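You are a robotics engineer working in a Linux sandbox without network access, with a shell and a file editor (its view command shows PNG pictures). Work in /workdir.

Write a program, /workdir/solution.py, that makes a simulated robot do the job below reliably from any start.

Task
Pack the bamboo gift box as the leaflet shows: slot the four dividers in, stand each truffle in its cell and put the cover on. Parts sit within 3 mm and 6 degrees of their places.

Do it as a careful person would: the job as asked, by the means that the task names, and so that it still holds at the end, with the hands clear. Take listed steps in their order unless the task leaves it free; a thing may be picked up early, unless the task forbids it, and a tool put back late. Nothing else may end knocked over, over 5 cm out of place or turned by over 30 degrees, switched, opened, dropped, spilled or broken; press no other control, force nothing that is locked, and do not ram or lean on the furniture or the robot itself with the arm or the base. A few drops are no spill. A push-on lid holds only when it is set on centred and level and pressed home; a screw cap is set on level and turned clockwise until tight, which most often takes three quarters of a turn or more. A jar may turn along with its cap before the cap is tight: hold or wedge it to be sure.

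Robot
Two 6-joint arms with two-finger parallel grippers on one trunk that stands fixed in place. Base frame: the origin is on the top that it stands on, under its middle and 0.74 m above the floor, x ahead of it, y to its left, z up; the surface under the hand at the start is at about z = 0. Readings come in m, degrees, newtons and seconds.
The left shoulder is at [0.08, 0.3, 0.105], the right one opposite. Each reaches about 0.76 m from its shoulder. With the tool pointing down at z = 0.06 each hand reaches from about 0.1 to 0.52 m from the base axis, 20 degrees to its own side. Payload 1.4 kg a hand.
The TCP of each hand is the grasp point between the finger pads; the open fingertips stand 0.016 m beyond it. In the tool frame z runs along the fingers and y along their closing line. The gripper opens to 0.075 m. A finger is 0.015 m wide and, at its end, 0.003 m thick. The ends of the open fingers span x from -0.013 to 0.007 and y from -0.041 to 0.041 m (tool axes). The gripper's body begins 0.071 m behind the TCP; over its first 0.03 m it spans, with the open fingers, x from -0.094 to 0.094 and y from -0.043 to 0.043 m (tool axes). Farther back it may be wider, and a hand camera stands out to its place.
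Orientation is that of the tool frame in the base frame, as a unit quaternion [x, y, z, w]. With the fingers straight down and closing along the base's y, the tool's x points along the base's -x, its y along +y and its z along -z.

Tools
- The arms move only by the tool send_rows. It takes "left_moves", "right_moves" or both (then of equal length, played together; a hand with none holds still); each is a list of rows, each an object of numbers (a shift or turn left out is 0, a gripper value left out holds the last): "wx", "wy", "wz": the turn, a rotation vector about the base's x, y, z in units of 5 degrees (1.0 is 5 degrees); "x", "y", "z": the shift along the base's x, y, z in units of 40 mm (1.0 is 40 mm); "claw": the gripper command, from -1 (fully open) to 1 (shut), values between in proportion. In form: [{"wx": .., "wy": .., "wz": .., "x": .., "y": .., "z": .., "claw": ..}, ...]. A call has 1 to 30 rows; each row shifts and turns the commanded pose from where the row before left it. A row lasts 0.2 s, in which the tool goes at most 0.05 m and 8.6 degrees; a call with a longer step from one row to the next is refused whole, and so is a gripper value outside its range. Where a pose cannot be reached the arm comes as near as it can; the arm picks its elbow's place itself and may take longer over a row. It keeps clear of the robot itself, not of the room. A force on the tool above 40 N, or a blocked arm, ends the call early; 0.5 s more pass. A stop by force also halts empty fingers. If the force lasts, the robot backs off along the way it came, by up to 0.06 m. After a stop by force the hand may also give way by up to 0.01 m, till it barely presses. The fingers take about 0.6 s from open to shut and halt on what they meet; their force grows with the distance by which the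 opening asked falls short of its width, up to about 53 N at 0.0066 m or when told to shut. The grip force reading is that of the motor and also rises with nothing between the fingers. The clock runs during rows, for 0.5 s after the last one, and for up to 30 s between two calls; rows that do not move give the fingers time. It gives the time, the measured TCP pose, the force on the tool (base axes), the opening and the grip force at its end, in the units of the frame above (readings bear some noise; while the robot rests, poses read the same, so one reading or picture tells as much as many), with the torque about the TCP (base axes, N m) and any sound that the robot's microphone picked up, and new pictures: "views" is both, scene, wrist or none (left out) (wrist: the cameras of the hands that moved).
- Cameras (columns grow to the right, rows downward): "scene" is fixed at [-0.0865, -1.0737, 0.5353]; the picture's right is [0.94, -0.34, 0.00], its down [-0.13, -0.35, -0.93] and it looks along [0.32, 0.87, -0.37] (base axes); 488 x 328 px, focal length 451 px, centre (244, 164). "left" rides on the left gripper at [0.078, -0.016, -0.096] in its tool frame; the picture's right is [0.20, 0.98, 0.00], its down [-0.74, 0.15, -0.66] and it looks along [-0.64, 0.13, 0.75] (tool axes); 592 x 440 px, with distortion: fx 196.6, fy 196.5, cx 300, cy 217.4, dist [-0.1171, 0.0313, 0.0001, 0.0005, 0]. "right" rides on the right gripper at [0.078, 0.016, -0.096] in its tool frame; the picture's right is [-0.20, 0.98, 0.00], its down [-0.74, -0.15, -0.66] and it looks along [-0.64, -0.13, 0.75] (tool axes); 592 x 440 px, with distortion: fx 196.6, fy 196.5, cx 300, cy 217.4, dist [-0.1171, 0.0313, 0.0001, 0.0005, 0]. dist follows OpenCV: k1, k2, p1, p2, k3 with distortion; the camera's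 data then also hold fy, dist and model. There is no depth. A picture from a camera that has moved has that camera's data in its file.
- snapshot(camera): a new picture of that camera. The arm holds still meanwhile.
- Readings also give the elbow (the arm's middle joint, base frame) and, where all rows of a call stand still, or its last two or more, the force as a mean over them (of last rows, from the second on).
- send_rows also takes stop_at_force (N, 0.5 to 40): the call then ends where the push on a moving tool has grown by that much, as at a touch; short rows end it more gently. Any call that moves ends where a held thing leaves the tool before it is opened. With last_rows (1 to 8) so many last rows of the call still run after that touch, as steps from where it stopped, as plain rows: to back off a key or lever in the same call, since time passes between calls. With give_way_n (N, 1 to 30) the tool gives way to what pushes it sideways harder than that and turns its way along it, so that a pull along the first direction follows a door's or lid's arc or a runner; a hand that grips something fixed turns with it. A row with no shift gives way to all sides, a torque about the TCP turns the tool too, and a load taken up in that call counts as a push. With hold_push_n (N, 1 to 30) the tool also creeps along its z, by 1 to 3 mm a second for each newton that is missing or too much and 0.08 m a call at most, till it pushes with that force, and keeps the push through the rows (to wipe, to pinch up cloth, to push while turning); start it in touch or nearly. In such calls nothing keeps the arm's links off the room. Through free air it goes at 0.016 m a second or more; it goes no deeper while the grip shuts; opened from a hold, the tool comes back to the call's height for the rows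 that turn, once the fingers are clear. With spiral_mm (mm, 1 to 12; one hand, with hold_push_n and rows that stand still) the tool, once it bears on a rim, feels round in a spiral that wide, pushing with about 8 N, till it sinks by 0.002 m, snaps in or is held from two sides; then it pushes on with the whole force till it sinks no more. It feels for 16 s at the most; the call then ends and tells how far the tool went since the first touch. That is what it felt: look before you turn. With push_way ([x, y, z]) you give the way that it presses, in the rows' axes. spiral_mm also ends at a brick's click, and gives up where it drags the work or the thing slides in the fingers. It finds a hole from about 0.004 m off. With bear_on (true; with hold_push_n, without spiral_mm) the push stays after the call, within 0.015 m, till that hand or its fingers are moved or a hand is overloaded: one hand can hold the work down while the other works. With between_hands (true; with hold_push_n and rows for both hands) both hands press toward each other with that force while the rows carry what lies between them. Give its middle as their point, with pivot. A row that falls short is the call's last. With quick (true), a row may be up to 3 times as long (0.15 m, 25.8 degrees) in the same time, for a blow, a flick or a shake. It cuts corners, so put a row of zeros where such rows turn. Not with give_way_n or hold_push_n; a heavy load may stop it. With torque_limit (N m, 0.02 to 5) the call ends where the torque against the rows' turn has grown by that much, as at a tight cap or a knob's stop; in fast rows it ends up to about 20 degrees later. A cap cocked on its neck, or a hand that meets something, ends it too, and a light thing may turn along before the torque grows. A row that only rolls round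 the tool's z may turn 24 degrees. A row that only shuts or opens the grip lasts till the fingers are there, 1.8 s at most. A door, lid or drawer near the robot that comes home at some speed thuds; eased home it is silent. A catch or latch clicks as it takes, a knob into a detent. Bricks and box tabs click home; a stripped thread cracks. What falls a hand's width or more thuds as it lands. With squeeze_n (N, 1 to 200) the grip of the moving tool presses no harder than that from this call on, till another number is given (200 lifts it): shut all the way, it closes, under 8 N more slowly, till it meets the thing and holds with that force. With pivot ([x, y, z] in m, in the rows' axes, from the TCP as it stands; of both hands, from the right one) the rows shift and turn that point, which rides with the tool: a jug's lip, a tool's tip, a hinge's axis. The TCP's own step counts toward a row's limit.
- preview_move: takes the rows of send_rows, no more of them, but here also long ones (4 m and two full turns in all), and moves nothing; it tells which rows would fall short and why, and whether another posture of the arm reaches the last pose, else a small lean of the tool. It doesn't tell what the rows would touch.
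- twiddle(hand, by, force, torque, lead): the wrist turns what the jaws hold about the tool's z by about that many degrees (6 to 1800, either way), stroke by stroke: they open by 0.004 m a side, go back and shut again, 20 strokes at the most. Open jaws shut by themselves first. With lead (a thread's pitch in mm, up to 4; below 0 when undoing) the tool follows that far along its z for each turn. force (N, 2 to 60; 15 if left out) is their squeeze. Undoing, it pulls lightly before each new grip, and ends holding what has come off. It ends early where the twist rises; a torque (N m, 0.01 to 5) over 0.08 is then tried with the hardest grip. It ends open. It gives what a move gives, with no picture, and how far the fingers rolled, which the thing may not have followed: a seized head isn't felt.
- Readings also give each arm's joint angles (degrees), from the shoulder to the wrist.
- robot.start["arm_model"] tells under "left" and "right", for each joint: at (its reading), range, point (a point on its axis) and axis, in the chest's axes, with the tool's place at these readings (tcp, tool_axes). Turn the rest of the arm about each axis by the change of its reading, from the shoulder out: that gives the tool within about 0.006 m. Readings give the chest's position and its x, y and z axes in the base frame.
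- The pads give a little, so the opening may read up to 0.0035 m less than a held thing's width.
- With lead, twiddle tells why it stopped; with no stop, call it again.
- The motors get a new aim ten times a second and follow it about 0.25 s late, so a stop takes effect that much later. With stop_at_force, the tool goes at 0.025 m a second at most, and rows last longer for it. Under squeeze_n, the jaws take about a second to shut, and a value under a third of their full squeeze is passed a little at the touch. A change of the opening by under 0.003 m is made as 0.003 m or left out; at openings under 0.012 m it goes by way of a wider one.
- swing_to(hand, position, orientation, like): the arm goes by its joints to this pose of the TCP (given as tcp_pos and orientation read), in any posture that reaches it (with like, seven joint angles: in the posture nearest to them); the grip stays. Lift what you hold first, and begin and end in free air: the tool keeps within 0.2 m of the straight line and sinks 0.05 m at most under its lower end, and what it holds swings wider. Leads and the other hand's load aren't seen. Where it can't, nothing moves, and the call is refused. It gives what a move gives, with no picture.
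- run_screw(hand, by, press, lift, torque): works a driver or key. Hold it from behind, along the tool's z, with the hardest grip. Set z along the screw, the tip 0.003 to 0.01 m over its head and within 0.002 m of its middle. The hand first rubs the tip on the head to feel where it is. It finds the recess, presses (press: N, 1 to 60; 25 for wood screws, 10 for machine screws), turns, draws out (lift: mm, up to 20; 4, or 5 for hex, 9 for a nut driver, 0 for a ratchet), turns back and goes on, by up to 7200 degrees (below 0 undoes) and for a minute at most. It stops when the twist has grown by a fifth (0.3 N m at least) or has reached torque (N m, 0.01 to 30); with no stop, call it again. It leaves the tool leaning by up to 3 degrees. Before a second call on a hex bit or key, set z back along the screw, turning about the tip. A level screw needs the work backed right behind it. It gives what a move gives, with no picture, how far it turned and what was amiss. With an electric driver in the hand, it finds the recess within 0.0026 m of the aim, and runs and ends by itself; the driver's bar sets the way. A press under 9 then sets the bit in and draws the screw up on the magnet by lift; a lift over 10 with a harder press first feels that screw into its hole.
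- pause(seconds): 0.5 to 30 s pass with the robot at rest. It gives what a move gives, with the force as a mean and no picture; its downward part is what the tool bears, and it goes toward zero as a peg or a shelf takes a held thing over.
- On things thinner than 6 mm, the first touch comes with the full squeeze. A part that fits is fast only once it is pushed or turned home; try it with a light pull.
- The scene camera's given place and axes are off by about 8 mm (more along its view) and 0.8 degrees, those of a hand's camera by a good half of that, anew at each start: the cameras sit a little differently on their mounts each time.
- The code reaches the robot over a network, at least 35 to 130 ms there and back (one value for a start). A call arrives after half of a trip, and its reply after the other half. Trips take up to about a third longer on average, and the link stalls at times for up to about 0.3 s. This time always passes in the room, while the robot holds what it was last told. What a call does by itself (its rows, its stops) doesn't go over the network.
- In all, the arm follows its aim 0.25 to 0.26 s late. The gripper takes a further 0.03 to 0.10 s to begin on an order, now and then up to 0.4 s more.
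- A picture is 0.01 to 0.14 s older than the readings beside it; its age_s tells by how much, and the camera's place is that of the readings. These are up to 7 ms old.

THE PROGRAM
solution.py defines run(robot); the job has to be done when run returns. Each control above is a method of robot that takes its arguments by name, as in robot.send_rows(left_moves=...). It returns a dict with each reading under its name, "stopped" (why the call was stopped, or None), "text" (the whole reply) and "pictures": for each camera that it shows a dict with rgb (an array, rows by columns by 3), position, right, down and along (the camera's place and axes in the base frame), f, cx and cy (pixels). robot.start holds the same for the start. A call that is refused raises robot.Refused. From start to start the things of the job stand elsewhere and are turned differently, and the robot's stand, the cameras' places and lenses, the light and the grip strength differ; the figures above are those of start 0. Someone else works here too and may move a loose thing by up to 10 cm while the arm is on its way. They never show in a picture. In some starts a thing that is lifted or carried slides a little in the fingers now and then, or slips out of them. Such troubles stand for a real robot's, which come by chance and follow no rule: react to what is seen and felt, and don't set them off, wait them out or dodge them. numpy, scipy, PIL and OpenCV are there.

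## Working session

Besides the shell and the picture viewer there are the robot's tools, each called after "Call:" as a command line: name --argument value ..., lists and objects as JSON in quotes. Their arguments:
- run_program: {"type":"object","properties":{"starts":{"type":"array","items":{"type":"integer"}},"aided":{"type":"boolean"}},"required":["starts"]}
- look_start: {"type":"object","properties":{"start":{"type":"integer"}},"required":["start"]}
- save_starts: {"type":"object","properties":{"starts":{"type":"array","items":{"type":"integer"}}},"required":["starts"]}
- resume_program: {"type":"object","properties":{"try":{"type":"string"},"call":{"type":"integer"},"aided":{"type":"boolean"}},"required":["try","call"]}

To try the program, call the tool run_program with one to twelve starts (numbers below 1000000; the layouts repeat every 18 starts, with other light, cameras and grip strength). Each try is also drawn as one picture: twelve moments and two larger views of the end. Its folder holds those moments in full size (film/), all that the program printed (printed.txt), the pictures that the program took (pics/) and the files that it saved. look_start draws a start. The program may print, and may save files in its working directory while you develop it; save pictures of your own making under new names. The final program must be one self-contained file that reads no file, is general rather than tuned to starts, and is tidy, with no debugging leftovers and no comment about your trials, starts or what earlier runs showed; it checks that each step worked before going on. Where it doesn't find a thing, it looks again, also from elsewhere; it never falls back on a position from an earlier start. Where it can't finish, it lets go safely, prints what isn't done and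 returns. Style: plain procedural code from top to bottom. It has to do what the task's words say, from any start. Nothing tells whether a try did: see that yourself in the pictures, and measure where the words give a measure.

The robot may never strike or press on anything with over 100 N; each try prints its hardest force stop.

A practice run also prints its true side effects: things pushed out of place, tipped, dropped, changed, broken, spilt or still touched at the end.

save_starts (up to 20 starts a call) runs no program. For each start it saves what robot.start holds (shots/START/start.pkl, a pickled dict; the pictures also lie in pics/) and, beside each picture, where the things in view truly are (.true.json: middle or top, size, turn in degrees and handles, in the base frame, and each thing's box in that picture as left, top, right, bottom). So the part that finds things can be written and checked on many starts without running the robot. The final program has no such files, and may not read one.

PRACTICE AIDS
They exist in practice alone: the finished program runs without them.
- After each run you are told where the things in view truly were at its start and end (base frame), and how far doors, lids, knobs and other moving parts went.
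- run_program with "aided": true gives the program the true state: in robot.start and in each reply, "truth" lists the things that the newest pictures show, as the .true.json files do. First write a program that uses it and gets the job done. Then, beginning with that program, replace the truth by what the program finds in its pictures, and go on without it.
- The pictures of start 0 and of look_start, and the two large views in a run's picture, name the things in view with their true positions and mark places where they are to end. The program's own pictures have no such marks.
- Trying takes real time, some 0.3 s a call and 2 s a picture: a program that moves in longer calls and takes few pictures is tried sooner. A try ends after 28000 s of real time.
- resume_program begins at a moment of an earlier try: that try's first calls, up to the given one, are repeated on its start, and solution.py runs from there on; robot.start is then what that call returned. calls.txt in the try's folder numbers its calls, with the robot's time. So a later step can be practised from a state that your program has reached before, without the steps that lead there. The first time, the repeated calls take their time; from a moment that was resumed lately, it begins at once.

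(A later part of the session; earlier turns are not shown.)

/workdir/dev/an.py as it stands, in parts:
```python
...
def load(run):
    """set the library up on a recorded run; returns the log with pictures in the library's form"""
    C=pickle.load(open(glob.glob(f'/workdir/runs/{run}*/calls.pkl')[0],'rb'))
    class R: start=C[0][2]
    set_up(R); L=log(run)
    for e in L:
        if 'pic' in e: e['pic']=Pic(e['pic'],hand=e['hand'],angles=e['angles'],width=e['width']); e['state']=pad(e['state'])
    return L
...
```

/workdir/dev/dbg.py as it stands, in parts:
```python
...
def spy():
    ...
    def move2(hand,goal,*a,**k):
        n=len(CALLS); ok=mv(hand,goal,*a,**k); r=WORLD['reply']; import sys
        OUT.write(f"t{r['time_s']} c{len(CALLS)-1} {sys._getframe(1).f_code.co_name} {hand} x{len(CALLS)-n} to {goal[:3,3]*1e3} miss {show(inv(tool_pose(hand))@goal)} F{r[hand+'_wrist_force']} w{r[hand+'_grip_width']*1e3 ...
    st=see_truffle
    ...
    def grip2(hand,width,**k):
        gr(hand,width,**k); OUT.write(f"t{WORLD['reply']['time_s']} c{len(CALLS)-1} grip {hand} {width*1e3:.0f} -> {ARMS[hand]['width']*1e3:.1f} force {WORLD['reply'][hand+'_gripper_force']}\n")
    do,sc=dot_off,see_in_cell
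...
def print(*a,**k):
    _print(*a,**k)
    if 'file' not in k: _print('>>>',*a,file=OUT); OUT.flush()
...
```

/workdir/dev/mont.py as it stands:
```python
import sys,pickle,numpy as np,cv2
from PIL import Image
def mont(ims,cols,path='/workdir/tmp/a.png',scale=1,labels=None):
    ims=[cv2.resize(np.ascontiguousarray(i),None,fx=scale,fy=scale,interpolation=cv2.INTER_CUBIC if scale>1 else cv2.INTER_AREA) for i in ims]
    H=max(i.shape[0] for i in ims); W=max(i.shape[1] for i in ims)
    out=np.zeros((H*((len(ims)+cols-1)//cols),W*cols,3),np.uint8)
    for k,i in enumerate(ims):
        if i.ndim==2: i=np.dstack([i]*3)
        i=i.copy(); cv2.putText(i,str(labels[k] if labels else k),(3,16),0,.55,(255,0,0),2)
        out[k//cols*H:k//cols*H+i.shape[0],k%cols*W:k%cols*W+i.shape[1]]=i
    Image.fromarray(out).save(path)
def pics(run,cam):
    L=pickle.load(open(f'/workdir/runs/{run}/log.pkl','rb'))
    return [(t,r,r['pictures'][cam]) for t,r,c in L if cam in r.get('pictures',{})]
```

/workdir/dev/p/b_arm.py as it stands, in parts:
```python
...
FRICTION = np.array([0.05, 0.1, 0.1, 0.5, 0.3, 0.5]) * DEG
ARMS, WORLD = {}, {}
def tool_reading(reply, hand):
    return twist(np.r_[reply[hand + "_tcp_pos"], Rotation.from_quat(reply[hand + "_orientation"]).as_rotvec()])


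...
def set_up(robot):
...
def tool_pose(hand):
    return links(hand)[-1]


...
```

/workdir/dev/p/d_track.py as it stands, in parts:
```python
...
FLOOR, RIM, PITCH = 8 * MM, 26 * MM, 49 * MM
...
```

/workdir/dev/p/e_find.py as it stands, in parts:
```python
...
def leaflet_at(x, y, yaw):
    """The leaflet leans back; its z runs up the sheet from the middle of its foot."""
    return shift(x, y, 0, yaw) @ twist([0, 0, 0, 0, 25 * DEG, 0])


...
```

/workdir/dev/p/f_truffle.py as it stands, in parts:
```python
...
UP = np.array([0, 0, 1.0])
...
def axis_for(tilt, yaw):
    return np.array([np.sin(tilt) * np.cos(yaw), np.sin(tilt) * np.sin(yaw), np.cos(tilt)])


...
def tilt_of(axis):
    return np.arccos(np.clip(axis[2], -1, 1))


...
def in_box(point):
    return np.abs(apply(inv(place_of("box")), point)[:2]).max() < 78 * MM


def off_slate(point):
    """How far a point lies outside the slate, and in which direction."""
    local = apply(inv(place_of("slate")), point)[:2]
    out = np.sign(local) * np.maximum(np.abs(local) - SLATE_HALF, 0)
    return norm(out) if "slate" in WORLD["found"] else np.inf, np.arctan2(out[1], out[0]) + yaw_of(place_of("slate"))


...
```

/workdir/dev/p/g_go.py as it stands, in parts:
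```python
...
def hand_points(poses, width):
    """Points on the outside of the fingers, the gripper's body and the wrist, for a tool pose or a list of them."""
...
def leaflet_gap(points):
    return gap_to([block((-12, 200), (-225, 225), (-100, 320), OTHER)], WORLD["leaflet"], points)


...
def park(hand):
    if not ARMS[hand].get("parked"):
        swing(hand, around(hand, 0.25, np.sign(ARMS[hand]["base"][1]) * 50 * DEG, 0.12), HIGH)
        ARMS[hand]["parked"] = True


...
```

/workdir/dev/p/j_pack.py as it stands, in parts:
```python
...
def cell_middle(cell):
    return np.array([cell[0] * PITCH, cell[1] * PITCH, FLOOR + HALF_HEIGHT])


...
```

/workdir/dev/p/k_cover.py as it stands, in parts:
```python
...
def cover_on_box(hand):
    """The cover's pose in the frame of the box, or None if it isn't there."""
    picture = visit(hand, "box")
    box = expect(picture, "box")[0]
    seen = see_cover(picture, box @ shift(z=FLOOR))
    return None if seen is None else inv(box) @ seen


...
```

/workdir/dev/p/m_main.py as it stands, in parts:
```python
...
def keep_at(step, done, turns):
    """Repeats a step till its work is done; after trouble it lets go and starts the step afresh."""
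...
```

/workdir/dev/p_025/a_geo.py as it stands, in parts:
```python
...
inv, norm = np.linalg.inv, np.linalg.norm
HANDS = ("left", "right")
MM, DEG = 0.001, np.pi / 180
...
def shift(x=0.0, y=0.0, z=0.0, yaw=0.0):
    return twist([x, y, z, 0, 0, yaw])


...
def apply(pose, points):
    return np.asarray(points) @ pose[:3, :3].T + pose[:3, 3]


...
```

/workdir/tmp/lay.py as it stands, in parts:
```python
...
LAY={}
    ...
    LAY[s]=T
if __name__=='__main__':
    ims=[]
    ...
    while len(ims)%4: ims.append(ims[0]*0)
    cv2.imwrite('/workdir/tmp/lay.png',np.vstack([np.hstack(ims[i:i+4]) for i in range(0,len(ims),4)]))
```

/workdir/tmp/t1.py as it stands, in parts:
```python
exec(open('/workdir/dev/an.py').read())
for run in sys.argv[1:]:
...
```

```bash
cd /workdir/dev; python - <<'EOF'
def sub(f,a,b):
    s=open(f).read(); assert s.count(a)==1,(f,a,s.count(a)); open(f,'w').write(s.replace(a,b))
sub('p/k_cover.py','''    return None if seen is None else inv(box) @ seen''','''    return None if seen is None or (inv(box) @ seen)[2, 3] < 0 else inv(box) @ seen''')
EOF
cat > plan_test.py <<'EOF'
import sys,time; sys.path.insert(0,'/workdir/tmp')
exec(open('/workdir/dev/an.py').read())
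from lay import LAY
def test(s,boxshift=(0,0)):
    T=LAY[s]; G=globals(); out=[]; minroom=[9,None]
    class R:
        class Refused(Exception): pass
        start=pickle.load(open(f'/workdir/shots/{s}/start.pkl','rb'))
        def __init__(s): s.r={k:v for k,v in s.start.items() if k!='pictures'}; s.r['text']=''; s.r['stopped']=None; s.n=0
        def send_rows(s,left_moves=None,right_moves=None,**k):
            s.n+=1
            for h,rows in(('left',left_moves),('right',right_moves)):
                for w in rows or []:
                    d=np.array([w.get(a,0) for a in'xyz'])*.04; t=np.array([w.get('w'+a,0) for a in'xyz'])*5
                    assert np.linalg.norm(d)<=.05 and np.linalg.norm(t)<=8.6 and len(rows)<=30
                    s.r[h+'_tcp_pos']=s.r[h+'_tcp_pos']+d; s.r[h+'_orientation']=(Rotation.from_rotvec(t,degrees=True)*Rotation.from_quat(s.r[h+'_orientation'])).as_quat()
                    if 'claw' in w: s.r[h+'_grip_width']=.0375*(1-w['claw']) if w['claw']<1 else WORLD['taken']['sizes'][0]+.002; s.r[h+'_gripper_force']=3
                    g=leaflet_gap(hand_points(tool_reading(s.r,h),s.r[h+'_grip_width'])).min()
                    if g<minroom[0] and s.n>3: minroom[:]=g,s.n
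            return dict(s.r)
        def preview_move(s,**k): return {'text':''}
    WORLD.clear(); r=R(); set_up(r); FRICTION[:]=0
    g=lambda n:[t for t in T if n in t['name']]
    b,c,D=g('gift')[0],g('cover')[0],g('notched')
    WORLD['state'][96:105]=[*np.add(b['centre'][:2],boxshift),b['yaw']*DEG,*np.mean([d['centre'][:2] for d in D],0),D[0]['yaw']*DEG,*c['centre'][:2],c['yaw']*DEG]
    for sl in g('slate'): WORLD['state'][105:]=[*sl['centre'][:2],sl['yaw']*DEG]; WORLD['found'].add('slate')
    far=max([t['centre'][0] for t in g('truffle') if abs(t['centre'][1])<.2]+[b['centre'][0]+.09])
    WORLD['leaflet']=leaflet_at(far+.04,-.02,0)
    WORLD['loose']=[dict(kind=t['name'].split()[0],middle=np.array(t['centre']),axis=axis_for(t['tilt']*DEG,t['yaw']*DEG),score=2) for t in g('truffle')]
    for t in WORLD['loose']:
        if 5*DEG<tilt_of(t['axis'])<40*DEG: t['axis']=axis_for(tilt_of(t['axis']),off_slate(t['middle'])[1])
    n=len(WORLD['loose']); P=np.stack(np.meshgrid(np.arange(.03,.5,.01),np.arange(-.3,.3,.01),0),-1).reshape(-1,3)
    for sl in g('slate'): P=P[np.abs(apply(inv(shift(*sl['centre'],sl['yaw']*DEG)),P)[:,:2]).max(1)>.125]
    WORLD['bare']=P; looks=[0]
    def lk(*a): looks[0]+=1
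    def st(p,k,near,*a): return dict(middle=near,score=2)
    tk=G.setdefault('take0',take); lg=G.setdefault('let0',let_go)
    def desc(h): p=tool_pose(h); return '%d/%d'%(np.arccos(-p[2,2])/DEG,ARMS[h]['angles'][5]/DEG)
    def take2(h,w,*a): out.append(' '+h[0]+desc(h)+('T' if w=='truffle' and apply(tool_pose(h),[0,0,.016])[2]>.019 else '')); return tk(h,w,*a)
    def let2(h,w): out.append('>'+desc(h)+('' if in_box(tool_pose(h)[:3,3]) else '*')); return lg(h,w)
    G.update(look=lk,locate=lk,look_about=lk,see_truffle=st,see_in_cell=lambda p,c:(dict(middle=cell_middle(c),axis=UP),0),held_cover=lambda p,h:h,held_strip=lambda p,h:h,
      notch_evidence=lambda p,y:0,strip_rise=lambda p,s:np.zeros(3),dot_off=lambda *a:np.zeros(2),cover_on_box=lambda h:shift(z=FLOOR),take=take2,let_go=let2)
    t0=time.time()
    try:
        keep_at(put_divider, lambda: WORLD["slotted"] == 4, 4); out.append(' |')
        keep_at(put_truffle, lambda: len(WORLD["filled"]) == n or len(out)>70, 20); out.append(' |')
        keep_at(put_cover, lambda: WORLD["cover"]=="home", 2)
        for h in HANDS: park(h)
    except Exception as e: out.append(' FAIL '+repr(e))
    return f'{s} calls{r.n} looks{looks[0]} {time.time()-t0:.0f}s leaf{minroom[0]*1e3:.0f}@{minroom[1]}'+''.join(out)
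if __name__=='__main__':
    from multiprocessing import Pool
    with Pool(2) as p:
        for l in p.imap(test,[int(a) for a in sys.argv[1:]] or [s for s in LAY if LAY[s]]): print(l,flush=True)
EOF
OMP_NUM_THREADS=1 OPENBLAS_NUM_THREADS=1 timeout 550 python plan_test.py
```

```text
0 calls265 looks143 7s leaf5@131 l0/-36>0/-38 l0/-46>0/-43 l0/-53>0/43 l0/-59>0/38 | r0/-2>0/-38 r0/67>0/38 r0/46>0/-34 r15/-98>7/36 r7/-57>7/-32 l16/-2>15/34 r29/-57>29/-43 l23/30>23/40 l0/-4>0/35 | l24/-23>23/15
1 calls238 looks131 6s leaf4@124 l0/-36>0/-21 l0/-44>0/-27 l0/-50>0/59 l0/-56>0/56 | r0/-2>0/-32 r0/0>0/-28 r36/-23>36/-25 r0/0>0/-23 r0/-2>0/-35 r0/-60>0/38 r0/3>0/-17 l0/95>0/-27 | l9/32>10/-11
2 calls187 looks106 4s leaf13@168 l0/-55>0/65 l0/-60>0/68 l0/-63>0/-11 l0/-66>0/-18 | r19/29>0/33 r0/2>0/-35 r0/-2>0/39 r0/5>0/25 r0/-4>0/-45 FAIL TypeError("'NoneType' object is not subscriptable")
3 calls283 looks148 8s leaf-1@193 l0/-58>0/-36 l9/-69>10/-43 l9/-72>9/48 l0/-68>0/41 | r0/-2>0/-38 r38/-43>33/61* r0/0>0/37 r0/-3>0/-34 r0/1>0/32 r0/-4>0/38 r36/-6>35/32 r8/2>8/-41 r7/2>7/36 l0/3>0/-47 | l17/4>18/17
4 calls249 looks131 6s leaf8@202 l0/64>0/-42 l0/68>0/-47 l0/71>0/38 l0/74>0/32 | r0/1>0/45 r0/-5>0/54 r0/44>0/-31 l0/-94>0/31 l23/37>23/41 l0/-4>0/37 l15/31>15/39 l0/-49>0/25 | l17/12>18/-19
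6 calls259 looks143 7s leaf5@139 l0/-66>0/-40 l0/-70>0/-46 l0/-73>0/40 l0/-75>0/34 | r0/2>0/-36 r0/3>0/54 r0/5>0/-110 r16/-54>16/-32 r0/-5>0/-105 r24/30>23/-34 l8/-25>8/40 l0/94>0/35 l0/-5>0/27 | l18/11>18/-3
7 calls267 looks143 8s leaf7@216 l0/23>0/-39 l0/32>0/-47 l0/39>0/37 l0/45>0/29 | r0/0>0/-106 r0/-66>0/66 r0/-1>0/61 r8/-46>8/-28 l0/-19>0/29 l0/90>0/-34 l0/-5>0/28 l0/-50>0/19 l0/11>0/24 | l0/91>0/-4
8 calls271 looks143 8s leaf8@148 l0/60>0/-60 l0/65>0/-64 l0/68>0/21 l0/71>0/13 | r0/-3>0/-108 l16/-1>16/19 l0/97>0/25 l30/-5>30/27 l17/32>0/21 l0/2>0/15 l0/0>0/8 l0/104>0/10 l0/1>0/7 | l9/0>10/-38
10 calls262 looks143 7s leaf7@107 l0/68>0/58 l0/70>0/62 l0/72>0/-15 l0/74>0/-23 | r0/-1>0/-36 r0/98>0/-26 r0/-6>0/44 r0/-5>0/53 r0/2>0/-29 r0/0>0/40 r0/5>0/-32 l15/6>16/-14 l0/-6>0/-30 | l17/-1>17/8
11 calls261 looks143 7s leaf-2@107 l0/-74>0/-55 l0/-75>0/-51 l0/-77>0/25 l0/-78>0/31 | r0/0>0/-22 r35/-59>35/-38 r0/0>0/-104 r0/0>0/57 r0/-69>0/-28 l0/0>0/32 l0/0>0/-57 l24/30>24/25 l0/30>0/19 | l10/9>9/-27
12 calls265 looks143 7s leaf7@156 l0/-63>0/50 l0/-68>0/55 l0/-72>0/-22 l0/-74>0/-30 | r0/0>0/-38 r0/-1>0/-32 r0/3>0/47 r0/0>0/38 r0/-62>0/-28 l0/-1>0/-33 r0/113>0/56 l0/-70>0/-30 l0/5>0/-38 | l17/-12>18/15
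13 calls273 looks143 8s leaf9@107 l0/51>0/-47 l0/57>0/-52 l0/62>0/34 l0/66>0/28 | r0/1>0/-25 r0/61>0/46 r0/-5>0/-100 r0/-1>0/-31 r0/-61>0/59 l0/-20>0/28 l24/38>24/24 l0/-2>0/27 l0/0>0/24 | l9/-8>10/19
14 calls267 looks143 8s leaf7@128 l0/38>0/-36 l0/47>0/-42 l0/53>0/44 l0/58>0/38 | r0/42>0/-34 r0/5>0/-39 r0/103>0/51 r8/5>8/39 l0/-24>0/36 r10/-19>15/-30 l16/-5>0/-39 l0/3>0/31 l0/6>0/35 | l23/28>24/-13
15 calls265 looks143 7s leaf4@230 l0/-38>0/50 l0/-46>0/55 l0/-53>0/-25 l0/-58>0/-31 | r0/5>0/-24 r0/0>0/-38 r0/-3>0/-32 r0/45>0/-21 r0/-5>0/-34 r0/3>0/-25 r0/0>0/-18 r0/-31>0/-30 r16/-38>16/-31 | l17/-13>18/28
17 calls263 looks143 7s leaf7@229 l0/-56>0/-40 l0/-61>0/-45 l0/-65>0/40 l0/-69>0/35 | r0/2>0/-30 r7/65>8/-42 r7/0>8/-26 r15/21>15/-36 r0/21>0/-36 l0/-23>0/38 r0/24>0/54 l0/-2>0/33 l0/114>0/31 | l18/-9>18/12
Starting a step afresh, as there is no way to take the white truffle
```

```bash
cd /workdir/dev; ./mk dbg e8
```

```text
(no output)
```

Call:
run_program --starts '[3]' --aided true

```text
start 3: the program ran to its end; ended at 670 s after 682 calls; force stops 0; side effects: none; picture: runs/028_start3/film.png
truly, at the start (base frame, m): bamboo gift box middle [0.354, -0.019, 0.013], turned -89.0 degrees; notched divider middle [0.231, 0.199, 0.021], turned -98.0 degrees; notched divider middle [0.267, 0.194, 0.021], turned -98.0 degrees; notched divider middle [0.302, 0.189, 0.021], turned -98.0 degrees; notched divider middle [0.338, 0.184, 0.021], turned -98.0 degrees; dark chocolate truffle middle [0.47, -0.234, 0.014], turned 48.0 degrees; dark chocolate truffle middle [0.189, 0.033, 0.014], turned 21.0 degrees; dark chocolate truffle middle [0.328, -0.381, 0.013], turned -160.0 degrees; dark chocolate truffle middle [0.282, -0.313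, 0.02], turned 46.0 degrees; white chocolate truffle middle [0.125, 0.029, 0.014], turned -109.0 degrees; white chocolate truffle middle [0.16, -0.295, 0.014], turned 8.0 degrees; white chocolate truffle middle [0.409, -0.409, 0.014], turned 22.0 degrees; white chocolate truffle middle [0.199, -0.142, 0.014], turned 12.0 degrees; pink chocolate truffle middle [0.281, -0.257, 0.02], turned -131.0 degrees; clear box cover middle [0.569, 0.282, 0.03], turned -57.0 degrees; slate board middle [0.333, -0.27, 0.003], turned -90.0 degrees
truly, at the end (base frame, m): bamboo gift box middle [0.356, -0.021, 0.013], turned -92.0 degrees; notched divider middle [0.354, -0.046, 0.017], turned -2.0 degrees; notched divider middle [0.27, 0.196, 0.021], turned -99.0 degrees; notched divider middle [0.304, 0.187, 0.021], turned -99.0 degrees; notched divider middle [0.34, 0.181, 0.021], turned -98.0 degrees; dark chocolate truffle middle [0.47, -0.234, 0.014], turned 48.0 degrees; dark chocolate truffle middle [0.189, 0.033, 0.014], turned 21.0 degrees; dark chocolate truffle middle [0.328, -0.381, 0.013], turned -160.0 degrees; dark chocolate truffle middle [0.282, -0.313, 0.02], turned 46.0 degrees; white chocolate truffle middle [0.125, 0.029, 0.014], turned -109.0 degrees; white chocolate truffle middle [0.16, -0.295, 0.014], turned 8.0 degrees; white chocolate truffle middle [0.409, -0.409, 0.014], turned 22.0 degrees; white chocolate truffle middle [0.199, -0.142, 0.014], turned 12.0 degrees; pink chocolate truffle middle [0.281, -0.257, 0.02], turned -131.0 degrees; clear box cover middle [0.569, 0.282, 0.03], turned -57.0 degrees; slate board middle [0.333, -0.27, 0.003], turned -90.0 degrees
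Trying again, as the divider doesn't go down into its slots
Trying again, as the divider doesn't go down into its slots
Starting a step afresh, as the divider doesn't go down into its slots
Trying again, as the divider doesn't go down into its slots
Giving up, as a step has failed too often
Not done: 4 of the dividers, 9 of the truffles and the cover.
done 0 0 off calls 683 pics 196 cpu 51
```

```bash
cd /workdir; cut -c1-170 runs/028_start3/trace.txt | head -130; grep strip_rise runs/028_start3/trace.txt
```

```text
t2.5 c1 swing right x1 to [ 220.8 -491.7  120. ] miss [-0.5  0.4 -1.8 -0.4 -0.1  0.1] F[0.2, 0.5, -0.5] w75.0  
t4.2 c2 swing left x1 to [446.5 403.3 130. ] miss [ 1.4 -0.2  1.   0.2 -0.2 -0. ] F[2.0, -0.1, 0.8] w75.0  
t5.8 c4 swing left x1 to [330.5 372.5 130.9] miss [-1.5  0.9 -0.9 -0.   0.  -0.1] F[3.1, 1.4, 2.8] w75.0  
t7.7 c5 swing left x1 to [323.2 204.  130. ] miss [ 0.2  2.   0.5 -0.5  0.3 -0.5] F[-3.8, 1.8, -2.6] w75.0  
t8.9 c6 swing left x1 to [360.8 190.4 130. ] miss [ 0.6 -0.6 -0.1  0.   0.2 -0. ] F[-4.7, 1.8, -2.3] w75.0  
t11.3 c8 swing left x1 to [272.1 -39.4 130. ] miss [ 0.3  1.   0.2 -0.1 -0.   0.2] F[-4.0, 6.3, -2.7] w75.0  
t13.7 c10 swing left x1 to [ 77.5 100.6 130. ] miss [ 3.1 -1.7  0.3 -0.   0.3 -0.5] F[0.5, -3.4, 1.9] w75.0  
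t16.1 c12 swing left x1 to [208.7 166.  130. ] miss [-2.9 -1.  -0.4  0.3 -0.2  0.8] F[-2.0, 1.2, -1.3] w75.0  
t18.5 c14 swing left x1 to [259.3 317.2 130. ] miss [ 1.2 -1.4  1.4  0.4  0.2  0. ] F[-1.1, -0.6, -1.1] w75.0  
   track n13 pic2 sup 0.81 innov [ 8.8 -0.7 -8.6  0.2  0.4 -0.7]
   track n13 pic2 sup 0.81 innov [-0.  0. -0. -0. -0. -0.]
   track n7 pic4 sup 0.93 innov [-0.3 -6.5 -3.5  0.3 -0.2 -0.1]
   track n7 pic4 sup 0.93 innov [ 0.   0.1 -0.   0.1 -0.2  0.1]
   track n7 pic3 sup 0.89 innov [-7.9 -2.2  1.1 -0.1 -0.   0.2]
   track n7 pic1 sup 0.93 innov [ 2.6 -1.4  0.   0.1 -0.1  0.3]
   track n4 pic0 sup 0.85 innov [ 1.2 -8.5 -5.1  1.   0.1  1.5]
   track n4 pic1 sup 1.00 innov [ 0.4  2.6 -0.8  0.2  0.1  0.3]
t25.6 c16 swing left x1 to [220.8 491.3 120. ] miss [-0.8 -1.9 -1.5  0.  -0.3  0.1] F[-2.1, -2.8, -1.2] w75.0  
t27.7 c17 swing right x1 to [ 422.6 -469.2  130. ] miss [-1.2  0.4  2.2  0.2  0.3  0.4] F[-6.3, 3.4, -3.6] w75.0  
t29.7 c19 swing right x1 to [ 458.6 -265.3  130. ] miss [ 1.3 -1.3  1.   0.2  0.2 -0.1] F[-2.2, 0.1, -0.1] w75.0  
t31.7 c21 swing right x1 to [387.8 -70.8 130. ] miss [4.  0.6 1.1 0.1 0.9 0.7] F[-0.2, -0.5, 0.8] w75.0  
t33.7 c23 swing right x1 to [229.1  62.3 130. ] miss [-2.4  0.1  2.2  0.1 -0.4 -0.4] F[-2.1, -4.3, -2.2] w75.0  
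t35.9 c25 swing right x1 to [ 109.3 -116.7  130. ] miss [ 2.3  1.  -0.9 -0.1  0.3  0.6] F[1.2, 2.0, 0.8] w75.0  
t38.1 c27 swing right x1 to [ 215.7 -191.2  130. ] miss [-2.4  0.2  0.1 -0.1 -0.8 -1.2] F[2.4, 2.5, 1.7] w75.0  
t40.4 c29 swing right x1 to [ 249.4 -316.8  130. ] miss [-0.3 -1.   0.2 -0.1  0.   0.1] F[1.2, 0.1, 0.9] w75.0  
t42.8 c31 swing right x1 to [ 182.2 -445.7  130. ] miss [-1.4  1.5  1.  -0.2 -0.1 -0.3] F[-1.2, 3.7, -2.6] w75.0  
   track n13 pic9 sup 0.82 innov [-11.8 -24.1   1.4  -2.3   1.4  -4. ]
   track n13 pic8 sup 0.87 innov [ 1.1  6.4 -1.4 -0.2  0.3 -0.1]
   track n13 pic11 sup 0.84 innov [ 1.9 -0.5 -5.1 -0.2  0.  -0.1]
   track n1 pic12 sup 0.98 innov [2.6 1.8 0.3 0.1 0.4 0.3]
   track n1 pic11 sup 0.98 innov [-0.7 -1.2  0.1 -0.2  0.2 -0.1]
   track n1 pic13 sup 1.00 innov [-0.5 -0.1 -1.4 -0.2  0.2 -0. ]
t58.6 c33 swing right x1 to [ 220.8 -491.7  120. ] miss [ 1.1 -1.2  0.   0.2  0.2  0.1] F[-2.4, 2.1, -1.8] w75.0  
t61.9 c34 swing left x1 to [293.5 192.4 125. ] miss [-1.7  3.1  1.6 -0.5 -0.3 -0.1] F[-3.2, 2.4, -2.2] w75.0  
   track n7 pic14 sup 0.93 innov [ 0.2 -0.4  0.1  0.  -0.1  0. ]
t65.5 c36 swing left x1 to [276.5 200.8  90. ] miss [-0.8  0.2  0.6  0.1 -0.2  0.2] F[2.9, -2.7, 1.6] w75.0  
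t66.6 c37 grip left 19 -> 19.0 force 0.1
t68.9 c39 close_in left x2 to [276.5 200.8  55.8] miss [-0.3  0.  -0.3  0.1 -0.1  0. ] F[-3.1, 0.8, -1.4] w19.0  
   track n7 pic15 sup 0.88 innov [-7.8  2.7  1.4  0.2  0.4  0.1]
t70.0 c41 close_in left x1 to [276.5 200.4  55.8] miss [ 0.4  0.8 -0.1  0.   0.  -0. ] F[1.5, -0.1, -1.9] w19.0  
   track n7 pic16 sup 0.90 innov [-1.2  0.6  0.1  0.   0.  -0. ]
t72.7 c44 close_in left x2 to [276.3 200.   33.8] miss [-0.5 -0.6  0.4  0.   0.   0. ] F[-2.0, -0.3, -1.2] w19.0  
   track n7 pic17 sup 0.88 innov [ 1.1 -0.6 -0.2 -0.1 -0.   0.1]
t73.8 c46 grip left 0 -> 2.0 force 52.4
t75.1 c47 lift_strip left x1 to [275.9 199.1  49.4] miss [-0.9  0.7  1.  -0.3 -0.1  0.2] F[-0.2, -0.3, -1.4] w2.0  
t76.2 c48 rise left x1 to [275.4 200.3  90. ] miss [-0.4 -0.2 -0.9  0.1  0.1  0.1] F[-0.3, -0.2, -2.7] w2.0  
t80.4 c49 swing left x1 to [358.9 -44.3  90. ] miss [-1.8  1.1  0.1 -0.4 -0.1 -0.2] F[-4.3, 5.8, -2.6] w2.0  
   track n13 pic18 sup 0.82 innov [1.6 0.  1.  0.1 0.  0. ]
t81.7 c51 close_in left x1 to [358.7 -44.7  71.8] miss [-0.8  0.8  0.4 -0.1 -0.1  0.1] F[-1.7, 0.3, 0.9] w2.0  
   track n13 pic19 sup 0.80 innov [ 2.1  0.8  0.   0.  -0.1 -0. ]
t82.8 c53 close_in left x1 to [359.4 -44.6  71.8] miss [ 0.3  1.  -0.4 -0.1 -0.1  0. ] F[-5.0, 5.4, -2.5] w2.0  
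   track n13 pic20 sup 0.81 innov [ 0.6  0.6  0.1  0.  -0.  -0.1]
   held_strip pic20 -0.5
t85.8 c57 close_in left x3 to [359.1 -44.4  57.8] miss [ 0.1 -0.2 -1.1  0.1  0.1 -0. ] F[1.1, -0.9, -0.9] w2.0  
   track n13 pic21 sup 0.81 innov [ 0.1 -0.1  1.  -0.  -0.1  0. ]
t87.0 c59 close_in left x1 to [359.  -44.6  57.8] miss [ 0.2  0.   0.5 -0.  -0.  -0.1] F[-1.8, 1.7, -2.6] w2.0  
   track n13 pic22 sup 0.81 innov [-0.  -0.2  0.7 -0.  -0.1 -0.1]
   held_strip pic22 -0.5
t90.2 c63 close_in left x3 to [358.4 -44.8  50.3] miss [ 0.4 -0.4  0.5 -0.1  0.1  0. ] F[-3.2, 4.1, -1.9] w2.0  
   track n13 pic23 sup 0.81 innov [-0.1 -0.3  0.3 -0.   0.   0. ]
t94.1 c68 close_in left x4 to [358.3 -44.9  50.3] miss [ 0.6 -0.   0.3 -0.1  0.1 -0. ] F[-0.2, 0.5, 0.9] w2.0  
   track n13 pic24 sup 0.82 innov [-0.6 -0.1 -0.4 -0.   0.1 -0. ]
t98.1 c73 close_in left x4 to [358.  -44.9  50.3] miss [-0.6  0.   0.2  0.1  0.  -0. ] F[2.3, -1.6, 1.3] w2.0  
   track n13 pic25 sup 0.82 innov [-1.3 -0.8 -0.  -0.1  0.  -0.1]
t99.2 c75 close_in left x1 to [357.2 -45.2  50.3] miss [ 0.1 -0.3 -0.1  0.1  0.  -0. ] F[0.6, -1.3, 0.4] w2.0  
   track n13 pic26 sup 0.82 innov [-0.7 -0.7  0.1 -0.1  0.  -0.1]
t103.1 c80 close_in left x4 to [356.7 -45.5  50.3] miss [-0.3  0.4 -0.2  0.  -0.  -0. ] F[3.3, -2.5, 0.9] w2.0  
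   track n13 pic27 sup 0.83 innov [ 0.2 -0.3  0.1 -0.1 -0.  -0.1]
t108.3 c86 close_in left x5 to [356.8 -45.6  45.8] miss [ 0.2  0.7 -1.4 -0.1  0.2 -0. ] F[-0.5, 0.7, -2.8] w2.0  
   track n13 pic28 sup 0.83 innov [-0.2 -0.2  0.6 -0.1  0.  -0. ]
t113.3 c92 close_in left x5 to [356.7 -45.7  45.8] miss [-1.6 -0.6  0.1  0.1 -0.2 -0.1] F[3.9, -3.6, 5.2] w2.0  
   track n13 pic29 sup 0.83 innov [-0.4 -0.2 -0.5 -0.   0.  -0.1]
t115.4 c95 close_in left x2 to [356.4 -45.7  45.8] miss [ 0.2 -0.8  0.3  0.  -0.2  0. ] F[-4.8, 6.4, 0.9] w2.0  
   track n13 pic30 sup 0.83 innov [ 0.5  0.7 -0.4 -0.   0.   0.1]
t116.7 c97 close_in left x1 to [356.8 -45.3  39.8] miss [-0.8  0.3 -0.2 -0.2 -0.3  0.1] F[4.2, -4.3, 7.4] w2.2  
   track n13 pic31 sup 0.81 innov [-0.5 -0.5 -0.5 -0.   0.  -0.1]
t118.1 c99 slot_in left x1 to [356.4 -45.5  33.8] miss [ 0.3 -0.5  4.7 -0.4 -0.1  0.1] F[2.8, -1.4, 14.2] w2.2  
>>> Trying again, as the divider doesn't go down into its slots
t119.4 c100 rise left x1 to [355.9 -44.9  90. ] miss [ 2.3  1.6 -2.1 -0.4  0.5  0.1] F[-4.9, 5.8, -2.7] w2.2  
t121.8 c101 swing left x1 to [348.5  -5.6 125. ] miss [ 1.1  0.4 -2.1  0.4  0.   0.2] F[4.8, -6.1, 1.3] w2.2  
   track n13 pic32 sup 0.80 innov [ 0.5 -1.   1.  -0.3  0.1 -0.6]
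t124.3 c103 swing left x1 to [357.3 -45.9  90. ] miss [ 0.5  1.1  1.4 -0.4 -0.3 -0.2] F[-5.3, 6.6, -3.4] w2.2  
   track n13 pic33 sup 0.78 innov [-0.4 -1.   0.1 -0.1  0.1 -0.2]
t125.6 c105 close_in left x1 to [356.9 -46.4  71.8] miss [-0.1 -0.2 -0.5  0.1 -0.2  0.1] F[6.5, -6.5, 2.1] w2.2  
   track n13 pic34 sup 0.81 innov [ 0.6 -1.1  0.7 -0.1 -0.1 -0.1]
   held_strip pic34 -4.3
t126.7 c107 close_in left x1 to [352.6 -47.   57.8] miss [-0.4  0.1  0.2 -0.1 -0.1  0.1] F[5.5, -6.8, 0.4] w2.2  
   track n13 pic35 sup 0.82 innov [ 0.6 -0.9  0.8 -0.1 -0.2 -0.1]
   held_strip pic35 0.3
t129.0 c110 close_in left x2 to [352.9 -47.5  50.3] miss [ 0.5  0.3 -0.1 -0.1  0.2  0. ] F[-2.9, 3.1, -2.3] w2.2  
   track n13 pic36 sup 0.82 innov [-0.1  0.5  0.2  0.  -0.  -0.1]
t131.1 c113 close_in left x2 to [352.8 -47.2  50.3] miss [-0.4 -0.   0.2  0.2 -0.1  0.1] F[-3.3, 3.4, -2.0] w2.2  
   track n13 pic37 sup 0.82 innov [0.5 0.7 0.3 0.  0.  0.1]
t135.9 c119 close_in left x5 to [353.1 -46.9  50.3] miss [-0.8 -0.2 -0.1  0.  -0.1 -0.2] F[1.3, -1.6, 1.8] w2.2  
   track n13 pic38 sup 0.81 innov [ 0.3  0.5 -0.1 -0.   0.   0.1]
t137.1 c121 close_in left x1 to [353.4 -46.6  50.3] miss [-0.2 -0.3 -0.8  0.1 -0.  -0.1] F[2.4, -3.8, 2.9] w2.2  
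   track n13 pic39 sup 0.80 innov [ 0.9  1.   0.2 -0.   0.   0.2]
t139.1 c124 close_in left x2 to [354.1 -46.1  50.3] miss [-0.3  0.2 -0.3  0.   0.1 -0.1] F[2.7, -2.6, 0.8] w2.2  
   track n13 pic40 sup 0.81 innov [-0.4 -0.1  0.3  0.   0.  -0.1]
t140.3 c126 close_in left x1 to [353.8 -46.2  45.8] miss [ 0.4 -0.   0.   0.   0.1  0. ] F[1.5, -3.0, 1.2] w2.2  
   track n13 pic41 sup 0.81 innov [-0.1 -0.4  0.1 -0.1  0.  -0.1]
t141.6 c128 close_in left x1 to [353.7 -46.4  39.8] miss [ 0.2  0.1  0.2 -0.   0.2 -0. ] F[1.1, -2.6, 1.7] w2.2  
   track n13 pic42 sup 0.75 innov [-0.5 -0.3 -0.4 -0.1  0.1 -0.1]
t142.9 c130 slot_in left x1 to [353.4 -46.5  33.8] miss [ 1.8 -0.3  4.7 -0.2  0.1  0.2] F[2.9, -3.1, 12.1] w2.2  
>>> Trying again, as the divider doesn't go down into its slots
t144.2 c131 rise left x1 to [354.4 -46.1  90. ] miss [-0.8 -1.6 -1.4  0.1 -0.   0. ] F[-3.6, 3.2, -2.0] w2.2  
t146.6 c132 swing left x1 to [348.1  -5.9 125. ] miss [-1.3  0.1 -2.3  0.2 -0.8  0.6] F[5.6, -4.9, 1.9] w2.2  
   track n13 pic43 sup 0.80 innov [-0.4 -0.3  0.8 -0.2  0.1 -0. ]
t149.1 c134 swing left x1 to [356.9 -46.5  90. ] miss [-0.8  0.2  1.8 -0.3 -0.4 -0.1] F[-4.6, 5.5, -3.1] w2.2  
   track n13 pic44 sup 0.76 innov [-0.6 -1.1 -0.1 -0.1  0.1 -0. ]
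t150.4 c136 close_in left x1 to [356.5 -47.   71.8] miss [-0.7 -0.9 -1.6  0.  -0.3  0.1] F[5.4, -4.4, 0.5] w2.2  
   track n13 pic45 sup 0.80 innov [ 0.3 -0.4  0.4 -0.1 -0.1 -0.1]
   held_strip pic45 -2.5
t151.5 c138 close_in left x1 to [354.  -47.3  57.8] miss [-0.5  0.8 -1.   0.2 -0.   0.1] F[5.0, -6.4, 0.5] w2.2  
   track n13 pic46 sup 0.84 innov [ 0.4 -0.4  0.8 -0.1 -0.2 -0. ]
   held_strip pic46 -2.3
t155.7 c143 close_in left x4 to [351.7 -47.5  50.3] miss [ 0.3  0.   0.  -0.   0.1  0. ] F[-0.9, 2.1, -0.9] w2.2  
   track n13 pic47 sup 0.82 innov [ 0.   0.2  0.4  0.   0.  -0.1]
t157.0 c145 close_in left x1 to [351.7 -47.4  45.8] miss [-0.4  0.7  0.4 -0.1  0.2 -0. ] F[4.4, -3.4, 2.1] w2.2  
   track n13 pic48 sup 0.78 innov [-0.2 -0.2  0.2 -0.   0.  -0.1]
t158.3 c147 close_in left x1 to [351.5 -47.6  39.8] miss [ 1.3  0.   1.2 -0.2  0.2  0.2] F[-3.5, 5.6, -1.2] w2.2  
   track n13 pic49 sup 0.74 innov [ 1.   0.4  0.2 -0.1  0.   0.1]
t159.6 c149 slot_in left x1 to [352.3 -47.4  33.8] miss [ 1.1 -0.4  4.5 -0.1  0.1  0. ] F[3.6, -3.4, 9.7] w2.2  
t161.0 c150 slot_in left x1 to [352.3 -47.4  29.3] miss [ 0.7  0.1  7.8 -0.4  0.1 -0.1] F[1.7, -1.8, 18.5] w2.2  
>>> Starting a step afresh, as the divider doesn't go down into its slots
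t162.5 c151 rise left x1 to [351.6 -47.4  94.3] miss [ 1.   0.7 -1.  -0.3  0.1  0. ] F[-5.1, 6.4, -2.5] w2.2  
t166.7 c152 swing left x1 to [276.4 199.9  94.3] miss [ 1.3 -2.4  1.1  0.3  0.   0.1] F[1.8, -2.8, 1.1] w2.2  
t169.7 c155 give_back left x3 to [276.4 199.9  59.3] miss [ 0.4  0.1 -0.  -0.2 -0.1 -0.3] F[-1.6, 2.5, -0.7] w2.2  
t172.0 c157 give_back left x2 to [276.4 199.9  42.3] miss [-0.5  0.8  0.7 -0.2 -0.1 -0. ] F[0.2, 0.7, 7.5] w2.0  
t173.2 c158 give_back left x1 to [276.4 199.9  35.3] miss [-0.   1.2  4.  -0.6 -0.2  0.2] F[0.5, 0.0, 21.6] w2.0  
   strip_rise pic61 [20.4  2.4  2.4]
   strip_rise pic73 [20.4  1.4  0.4]
   strip_rise pic94 [20.5  1.5  0.5]
   strip_rise pic110 [20.4  2.4  1.4]
   strip_rise pic134 [20.4  1.4  1.4]
   strip_rise pic147 [20.4  2.4  1.4]
   strip_rise pic158 [20.4  2.4  1.4]
   strip_rise pic167 [20.4  2.4  1.4]
   strip_rise pic181 [20.4  1.4  1.4]
```

```bash
cd /workdir; cat tmp/v2.py; python tmp/v2.py 028 27 31 42 49 61 73; sed -n 130,215p runs/028_start3/trace.txt | cut -c1-150
```

```text
exec(open('/workdir/dev/an.py').read())
L=load(sys.argv[1]); ims=[]
for k in map(int,sys.argv[2:]):
    e=L[k]; p=e['pic']; WORLD['state']=e['state']; ARMS[e['hand']]['eye']=e['eye']; mask_hand(p)
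    im=cv2.resize(masked(p)[0:300,190:410],None,fx=1.8,fy=1.8,interpolation=cv2.INTER_CUBIC); cv2.putText(im,f"{k} {e['tag']} t{e['time']}",(4,14),0,.5,(255,0,0)); ims.append(im)
while len(ims)%4: ims.append(ims[0]*0)
cv2.imwrite('/workdir/tmp/m.png',np.vstack([np.hstack(ims[i:i+4]) for i in range(0,len(ims),4)])[...,::-1])
t173.2 c158 give_back left x1 to [276.4 199.9  35.3] miss [-0.   1.2  4.  -0.6 -0.2  0.2] F[0.5, 0.0, 21.6] w2.0  
t175.4 c159 grip left 15 -> 15.0 force 0.0
t176.9 c160 rise left x1 to [275.9 201.   90. ] miss [ 0.6 -2.7 -0.1  0.2 -0.1  0. ] F[0.1, -1.0, -2.7] w15.0  
t180.3 c161 swing left x1 to [291.4 190.7 125. ] miss [ 0.2  0.9 -0.4 -0.3 -0.1 -0.4] F[-3.9, 1.8, -1.7] w15.0  
   track n7 pic50 sup 0.93 innov [-0.6 -1.   0.2  0.1  0.   0. ]
t183.9 c163 swing left x1 to [239.4 203.2  90. ] miss [ 0.3 -0.3 -0.5 -0.1  0.1  0.4] F[2.4, -1.1, 2.0] w15.0  
t185.1 c164 grip left 19 -> 19.0 force 0.1
t186.5 c165 close_in left x1 to [239.4 203.2  55.8] miss [ 0.3  1.   1.1  0.   0.  -0.1] F[1.9, 0.2, 2.1] w19.0  
   track n7 pic51 sup 0.86 innov [-1.8 -0.5 -0.  -0.  -0.  -0.2]
t187.6 c167 close_in left x1 to [239.6 202.5  55.8] miss [ 0.8 -0.2  0.5  0.4  0.2 -0.2] F[0.3, 1.1, 2.3] w19.0  
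   track n7 pic52 sup 0.87 innov [-1.   0.2 -0.3  0.   0.  -0.1]
t189.3 c169 close_in left x1 to [239.6 202.   33.8] miss [-0.5  0.7 -1.   0.  -0.  -0. ] F[-0.7, 0.4, 0.7] w19.0  
   track n7 pic53 sup 0.82 innov [ 0.3  0.3 -0.5  0.  -0.1 -0. ]
t190.5 c171 grip left 0 -> 2.2 force 52.2
t191.8 c172 lift_strip left x1 to [239.1 201.7  47.5] miss [ 0.1 -0.8  0.4 -0.1 -0.1  0.2] F[-2.7, 0.8, -2.1] w2.2  
t193.2 c173 rise left x1 to [239.9 201.6  90. ] miss [-0.5 -1.5 -1.4 -0.2 -0.1  0.2] F[-0.1, -0.6, -2.3] w2.2  
t197.3 c174 swing left x1 to [356.9 -47.5  90. ] miss [-1.2 -0.5  2.1 -0.6  0.  -0.2] F[-3.6, 4.3, -1.5] w2.2  
   track n13 pic54 sup 0.80 innov [-0.8  0.5 -0.4  0.   0.1  0.2]
t198.9 c176 close_in left x1 to [356.7 -47.3  71.8] miss [-0.1  0.1  1.9 -0.1 -0.1 -0. ] F[0.0, -0.2, 2.5] w2.2  
   track n13 pic55 sup 0.81 innov [-0.3 -0.5 -0.5 -0.   0.  -0.2]
   held_strip pic55 -1.7
t201.2 c179 close_in left x2 to [354.8 -47.4  57.8] miss [ 0.9  0.2 -1.1 -0.1  0.   0.1] F[3.6, -4.1, 1.4] w2.2  
   track n13 pic56 sup 0.81 innov [ 0.4  0.4  0.5  0.  -0.1  0.1]
t203.3 c182 close_in left x2 to [355.  -47.3  57.8] miss [-0.7  0.2 -0.2  0.1 -0.1 -0.1] F[5.4, -6.4, 1.0] w2.2  
   track n13 pic57 sup 0.82 innov [ 0.1 -0.   0.8 -0.  -0.1 -0. ]
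   held_strip pic57 -0.3
t204.6 c184 close_in left x1 to [354.6 -47.4  50.3] miss [-0.4  0.1 -0.8  0.2 -0.1 -0.1] F[4.2, -4.8, 1.4] w2.2  
   track n13 pic58 sup 0.82 innov [-0.1 -0.4  0.4 -0.  -0.1 -0. ]
t207.6 c188 close_in left x3 to [354.4 -47.6  45.8] miss [ 0.9 -0.1  0.6 -0.1  0.1  0.1] F[-2.2, 3.3, -0.7] w2.2  
   track n13 pic59 sup 0.82 innov [ 1.   0.2  0.  -0.1 -0.   0.1]
t208.9 c190 close_in left x1 to [355.  -47.5  39.8] miss [ 1.  -0.2  0.5 -0.3  0.3  0.1] F[1.8, -1.1, 1.7] w2.2  
   track n13 pic60 sup 0.77 innov [ 0.2  0.7 -0.3 -0.   0.1  0. ]
t210.3 c192 slot_in left x1 to [355.2 -47.1  33.8] miss [ 1.   0.4  0.9 -0.3  0.4  0.1] F[0.7, 1.1, 1.6] w2.2  
t211.5 c193 slot_in left x1 to [355.2 -47.1  29.3] miss [ 0.8  0.7 -0.6 -0.   0.3  0.1] F[-1.5, 2.3, 0.5] w2.2  
t212.4 c194 grip left 15 -> 15.2 force 0.1
t214.2 c195 slot_in left x1 to [356.  -47.8  53.7] miss [-0.6 -0.3 -1.9  0.2 -0.2 -0. ] F[3.8, -4.7, 0.4] w15.2  
t215.3 c196 rise left x1 to [355.8 -47.4  80. ] miss [ 0.2  0.2  0.8 -0.  -0.  -0. ] F[-3.8, 5.3, -2.0] w15.2  
t218.5 c197 swing left x1 to [363.  -47.1  86. ] miss [-3.9  1.3 -2.8 -0.4 -1.2  0.2] F[2.9, -3.0, 0.0] w15.2  
   track n13 pic61 sup 0.76 innov [-3.4 -2.   0.8 -0.3  0.1 -0.6]
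   strip_rise pic61 [20.4  2.4  2.4]
t221.8 c199 swing left x1 to [354.4 -48.3  90. ] miss [-2.6 -1.5 -0.1  0.5 -0.5 -0.5] F[4.8, -7.2, 2.6] w15.2  
t223.0 c200 grip left 19 -> 19.2 force 0.1
t224.3 c201 close_in left x1 to [354.4 -48.3  54.2] miss [ 0.2  1.5  2.  -0.2  0.3 -0.2] F[4.7, -4.5, 0.7] w19.2  
   track n13 pic62 sup 0.82 innov [ 3.8  1.5  0.5 -0.  -0.1  0.7]
t226.4 c204 close_in left x2 to [357.2 -47.4  54.2] miss [ 0.4 -0.7  0.9 -0.2  0.2  0. ] F[-4.4, 4.9, -1.6] w19.2  
   track n13 pic63 sup 0.81 innov [ 0.2  1.3 -0.4  0.   0.   0.1]
t228.1 c206 close_in left x1 to [357.4 -46.6  32.2] miss [ 0.   0.5  0.8 -0.1  0.2 -0. ] F[0.1, 0.5, 2.3] w19.2  
   track n13 pic64 sup 0.75 innov [-0.9 -0.2 -0.5 -0.1  0.1 -0. ]
t229.2 c208 grip left 0 -> 2.0 force 51.7
t230.6 c209 lift_strip left x1 to [358.5 -46.8  47.7] miss [ 0.9  0.4  1.1  0.1  0.  -0. ] F[-4.3, 5.7, -1.8] w2.0  
t231.9 c210 rise left x1 to [359.2 -47.2  90. ] miss [ 0.8  0.4 -1.3 -0.1  0.1  0.1] F[-5.0, 6.2, -3.0] w2.0  
t232.9 c211 swing left x1 to [357.  -46.5  90. ] miss [-0.9 -1.4 -3.3  0.5 -0.3  0.1] F[4.9, -8.1, 2.1] w2.0  
   track n13 pic65 sup 0.77 innov [ 0.1 -1.2  0.6 -0.1  0.  -0.1]
t234.0 c213 close_in left x1 to [356.8 -47.8  71.8] miss [-0.1  0.  -2.   0.1 -0.1  0.1] F[5.1, -5.8, 0.7] w2.0  
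   track n13 pic66 sup 0.80 innov [-0.4 -0.7  0.4 -0.  -0.  -0.2]
   held_strip pic66 0.7
t235.4 c215 close_in left x1 to [357.1 -48.3  57.8] miss [ 0.  -0.2 -1.2  0.   0.   0.2] F[5.3, -6.6, 1.1] w2.0  
   track n13 pic67 sup 0.80 innov [-0.4  0.5  0.1  0.  -0.  -0.2]
   held_strip pic67 0.3
t240.5 c221 close_in left x5 to [357.  -48.   50.3] miss [ 0.   0.4 -0.7  0.1 -0.1 -0.1] F[3.5, -5.9, 0.9] w2.0  
   track n13 pic68 sup 0.81 innov [-0.  -0.4  0.4 -0.  -0.   0.1]
t241.6 c223 close_in left x1 to [356.9 -48.4  50.3] miss [-0.5  0.1 -0.7 -0.  -0.1 -0.2] F[4.3, -4.4, 0.6] w2.0  
   track n13 pic69 sup 0.81 innov [-0.  -0.7  0.9 -0.  -0.1 -0. ]
t242.7 c225 close_in left x1 to [356.8 -49.1  50.3] miss [ 0.2 -0.3 -0.8 -0.1  0.  -0.1] F[3.1, -2.0, -1.3] w2.0  
   track n13 pic70 sup 0.82 innov [ 0.1 -0.   0.7 -0.  -0.   0. ]
t245.0 c228 close_in left x2 to [356.7 -49.4  45.8] miss [-0.2  0.3  0.4 -0.   0.   0. ] F[2.9, -3.2, 1.1] w2.0  
   track n13 pic71 sup 0.82 innov [ 0.1  0.4 -0.2  0.   0.  -0. ]
t246.3 c230 close_in left x1 to [356.8 -49.1  39.8] miss [ 0.7  1.3 -0.4 -0.1  0.2  0. ] F[-4.6, 6.2, -1.1] w2.0  
   track n13 pic72 sup 0.82 innov [-0.1 -0.1 -0.4 -0.   0.1 -0.3]
t247.7 c232 slot_in left x1 to [356.8 -49.   33.8] miss [-0.  -0.1  0.1 -0.1 -0.1  0.3] F[1.2, -1.9, 1.0] w2.0  
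t248.8 c233 slot_in left x1 to [356.8 -49.   29.3] miss [ 0.3 -0.3  3.   0.1 -0.1  0.3] F[2.0, -1.6, 6.8] w2.0  
t250.8 c234 grip left 15 -> 15.0 force 0.0
t252.5 c235 slot_in left x1 to [356.5 -48.7  58.2] miss [-1.  -0.  -2.4  0.2 -0.2 -0.1] F[-1.0, 1.0, -2.5] w15.0  
t253.7 c236 rise left x1 to [356.  -48.7  80. ] miss [-0.4 -0.1 -0.4 -0.1  0.1 -0.1] F[-4.9, 4.4, -2.0] w15.0  
t256.9 c237 swing left x1 to [361.5 -49.   86. ] miss [-3.5  0.6 -1.9 -0.6 -1.4  0.1] F[-0.7, 1.6, -3.0] w15.0  
   track n13 pic73 sup 0.74 innov [-1.4 -1.2  0.3 -0.2  0.1 -0.4]
   strip_rise pic73 [20.4  1.4  0.4]
t260.2 c239 swing left x1 to [354.5 -49.7  90. ] miss [-2.2 -0.3 -1.1  0.3 -0.4 -0.5] F[5.2, -6.9, 2.1] w15.0  
t261.4 c240 grip left 19 -> 19.0 force 0.0
t262.7 c241 close_in left x1 to [354.5 -49.7  53.2] miss [-0.6  0.9  0.4  0.1 -0.1 -0.3] F[5.0, -5.7, 1.2] w19.0  
   track n13 pic74 sup 0.82 innov [ 2.9  1.4  0.5 -0.  -0.1  0.6]
t263.9 c243 close_in left x1 to [356.7 -49.   53.2] miss [-0.8  0.  -0.2  0.1 -0.1  0.1] F[1.5, -3.2, -1.1] w19.0  
   track n13 pic75 sup 0.81 innov [ 0.8  1.   0.5  0.  -0.1  0.1]
t267.5 c247 close_in left x3 to [357.1 -48.8  31.2] miss [ 0.7  0.2  1.2 -0.2  0.2  0.1] F[-3.5, 4.6, -1.7] w19.0  
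   track n13 pic76 sup 0.76 innov [-0.5  0.5  0.1  0.   0.1 -0.1]
t268.6 c249 close_in left x1 to [356.8 -48.5  31.2] miss [ 0.1  0.3  1.  -0.   0.1  0.2] F[0.7, -1.3, 0.7] w19.0  
```

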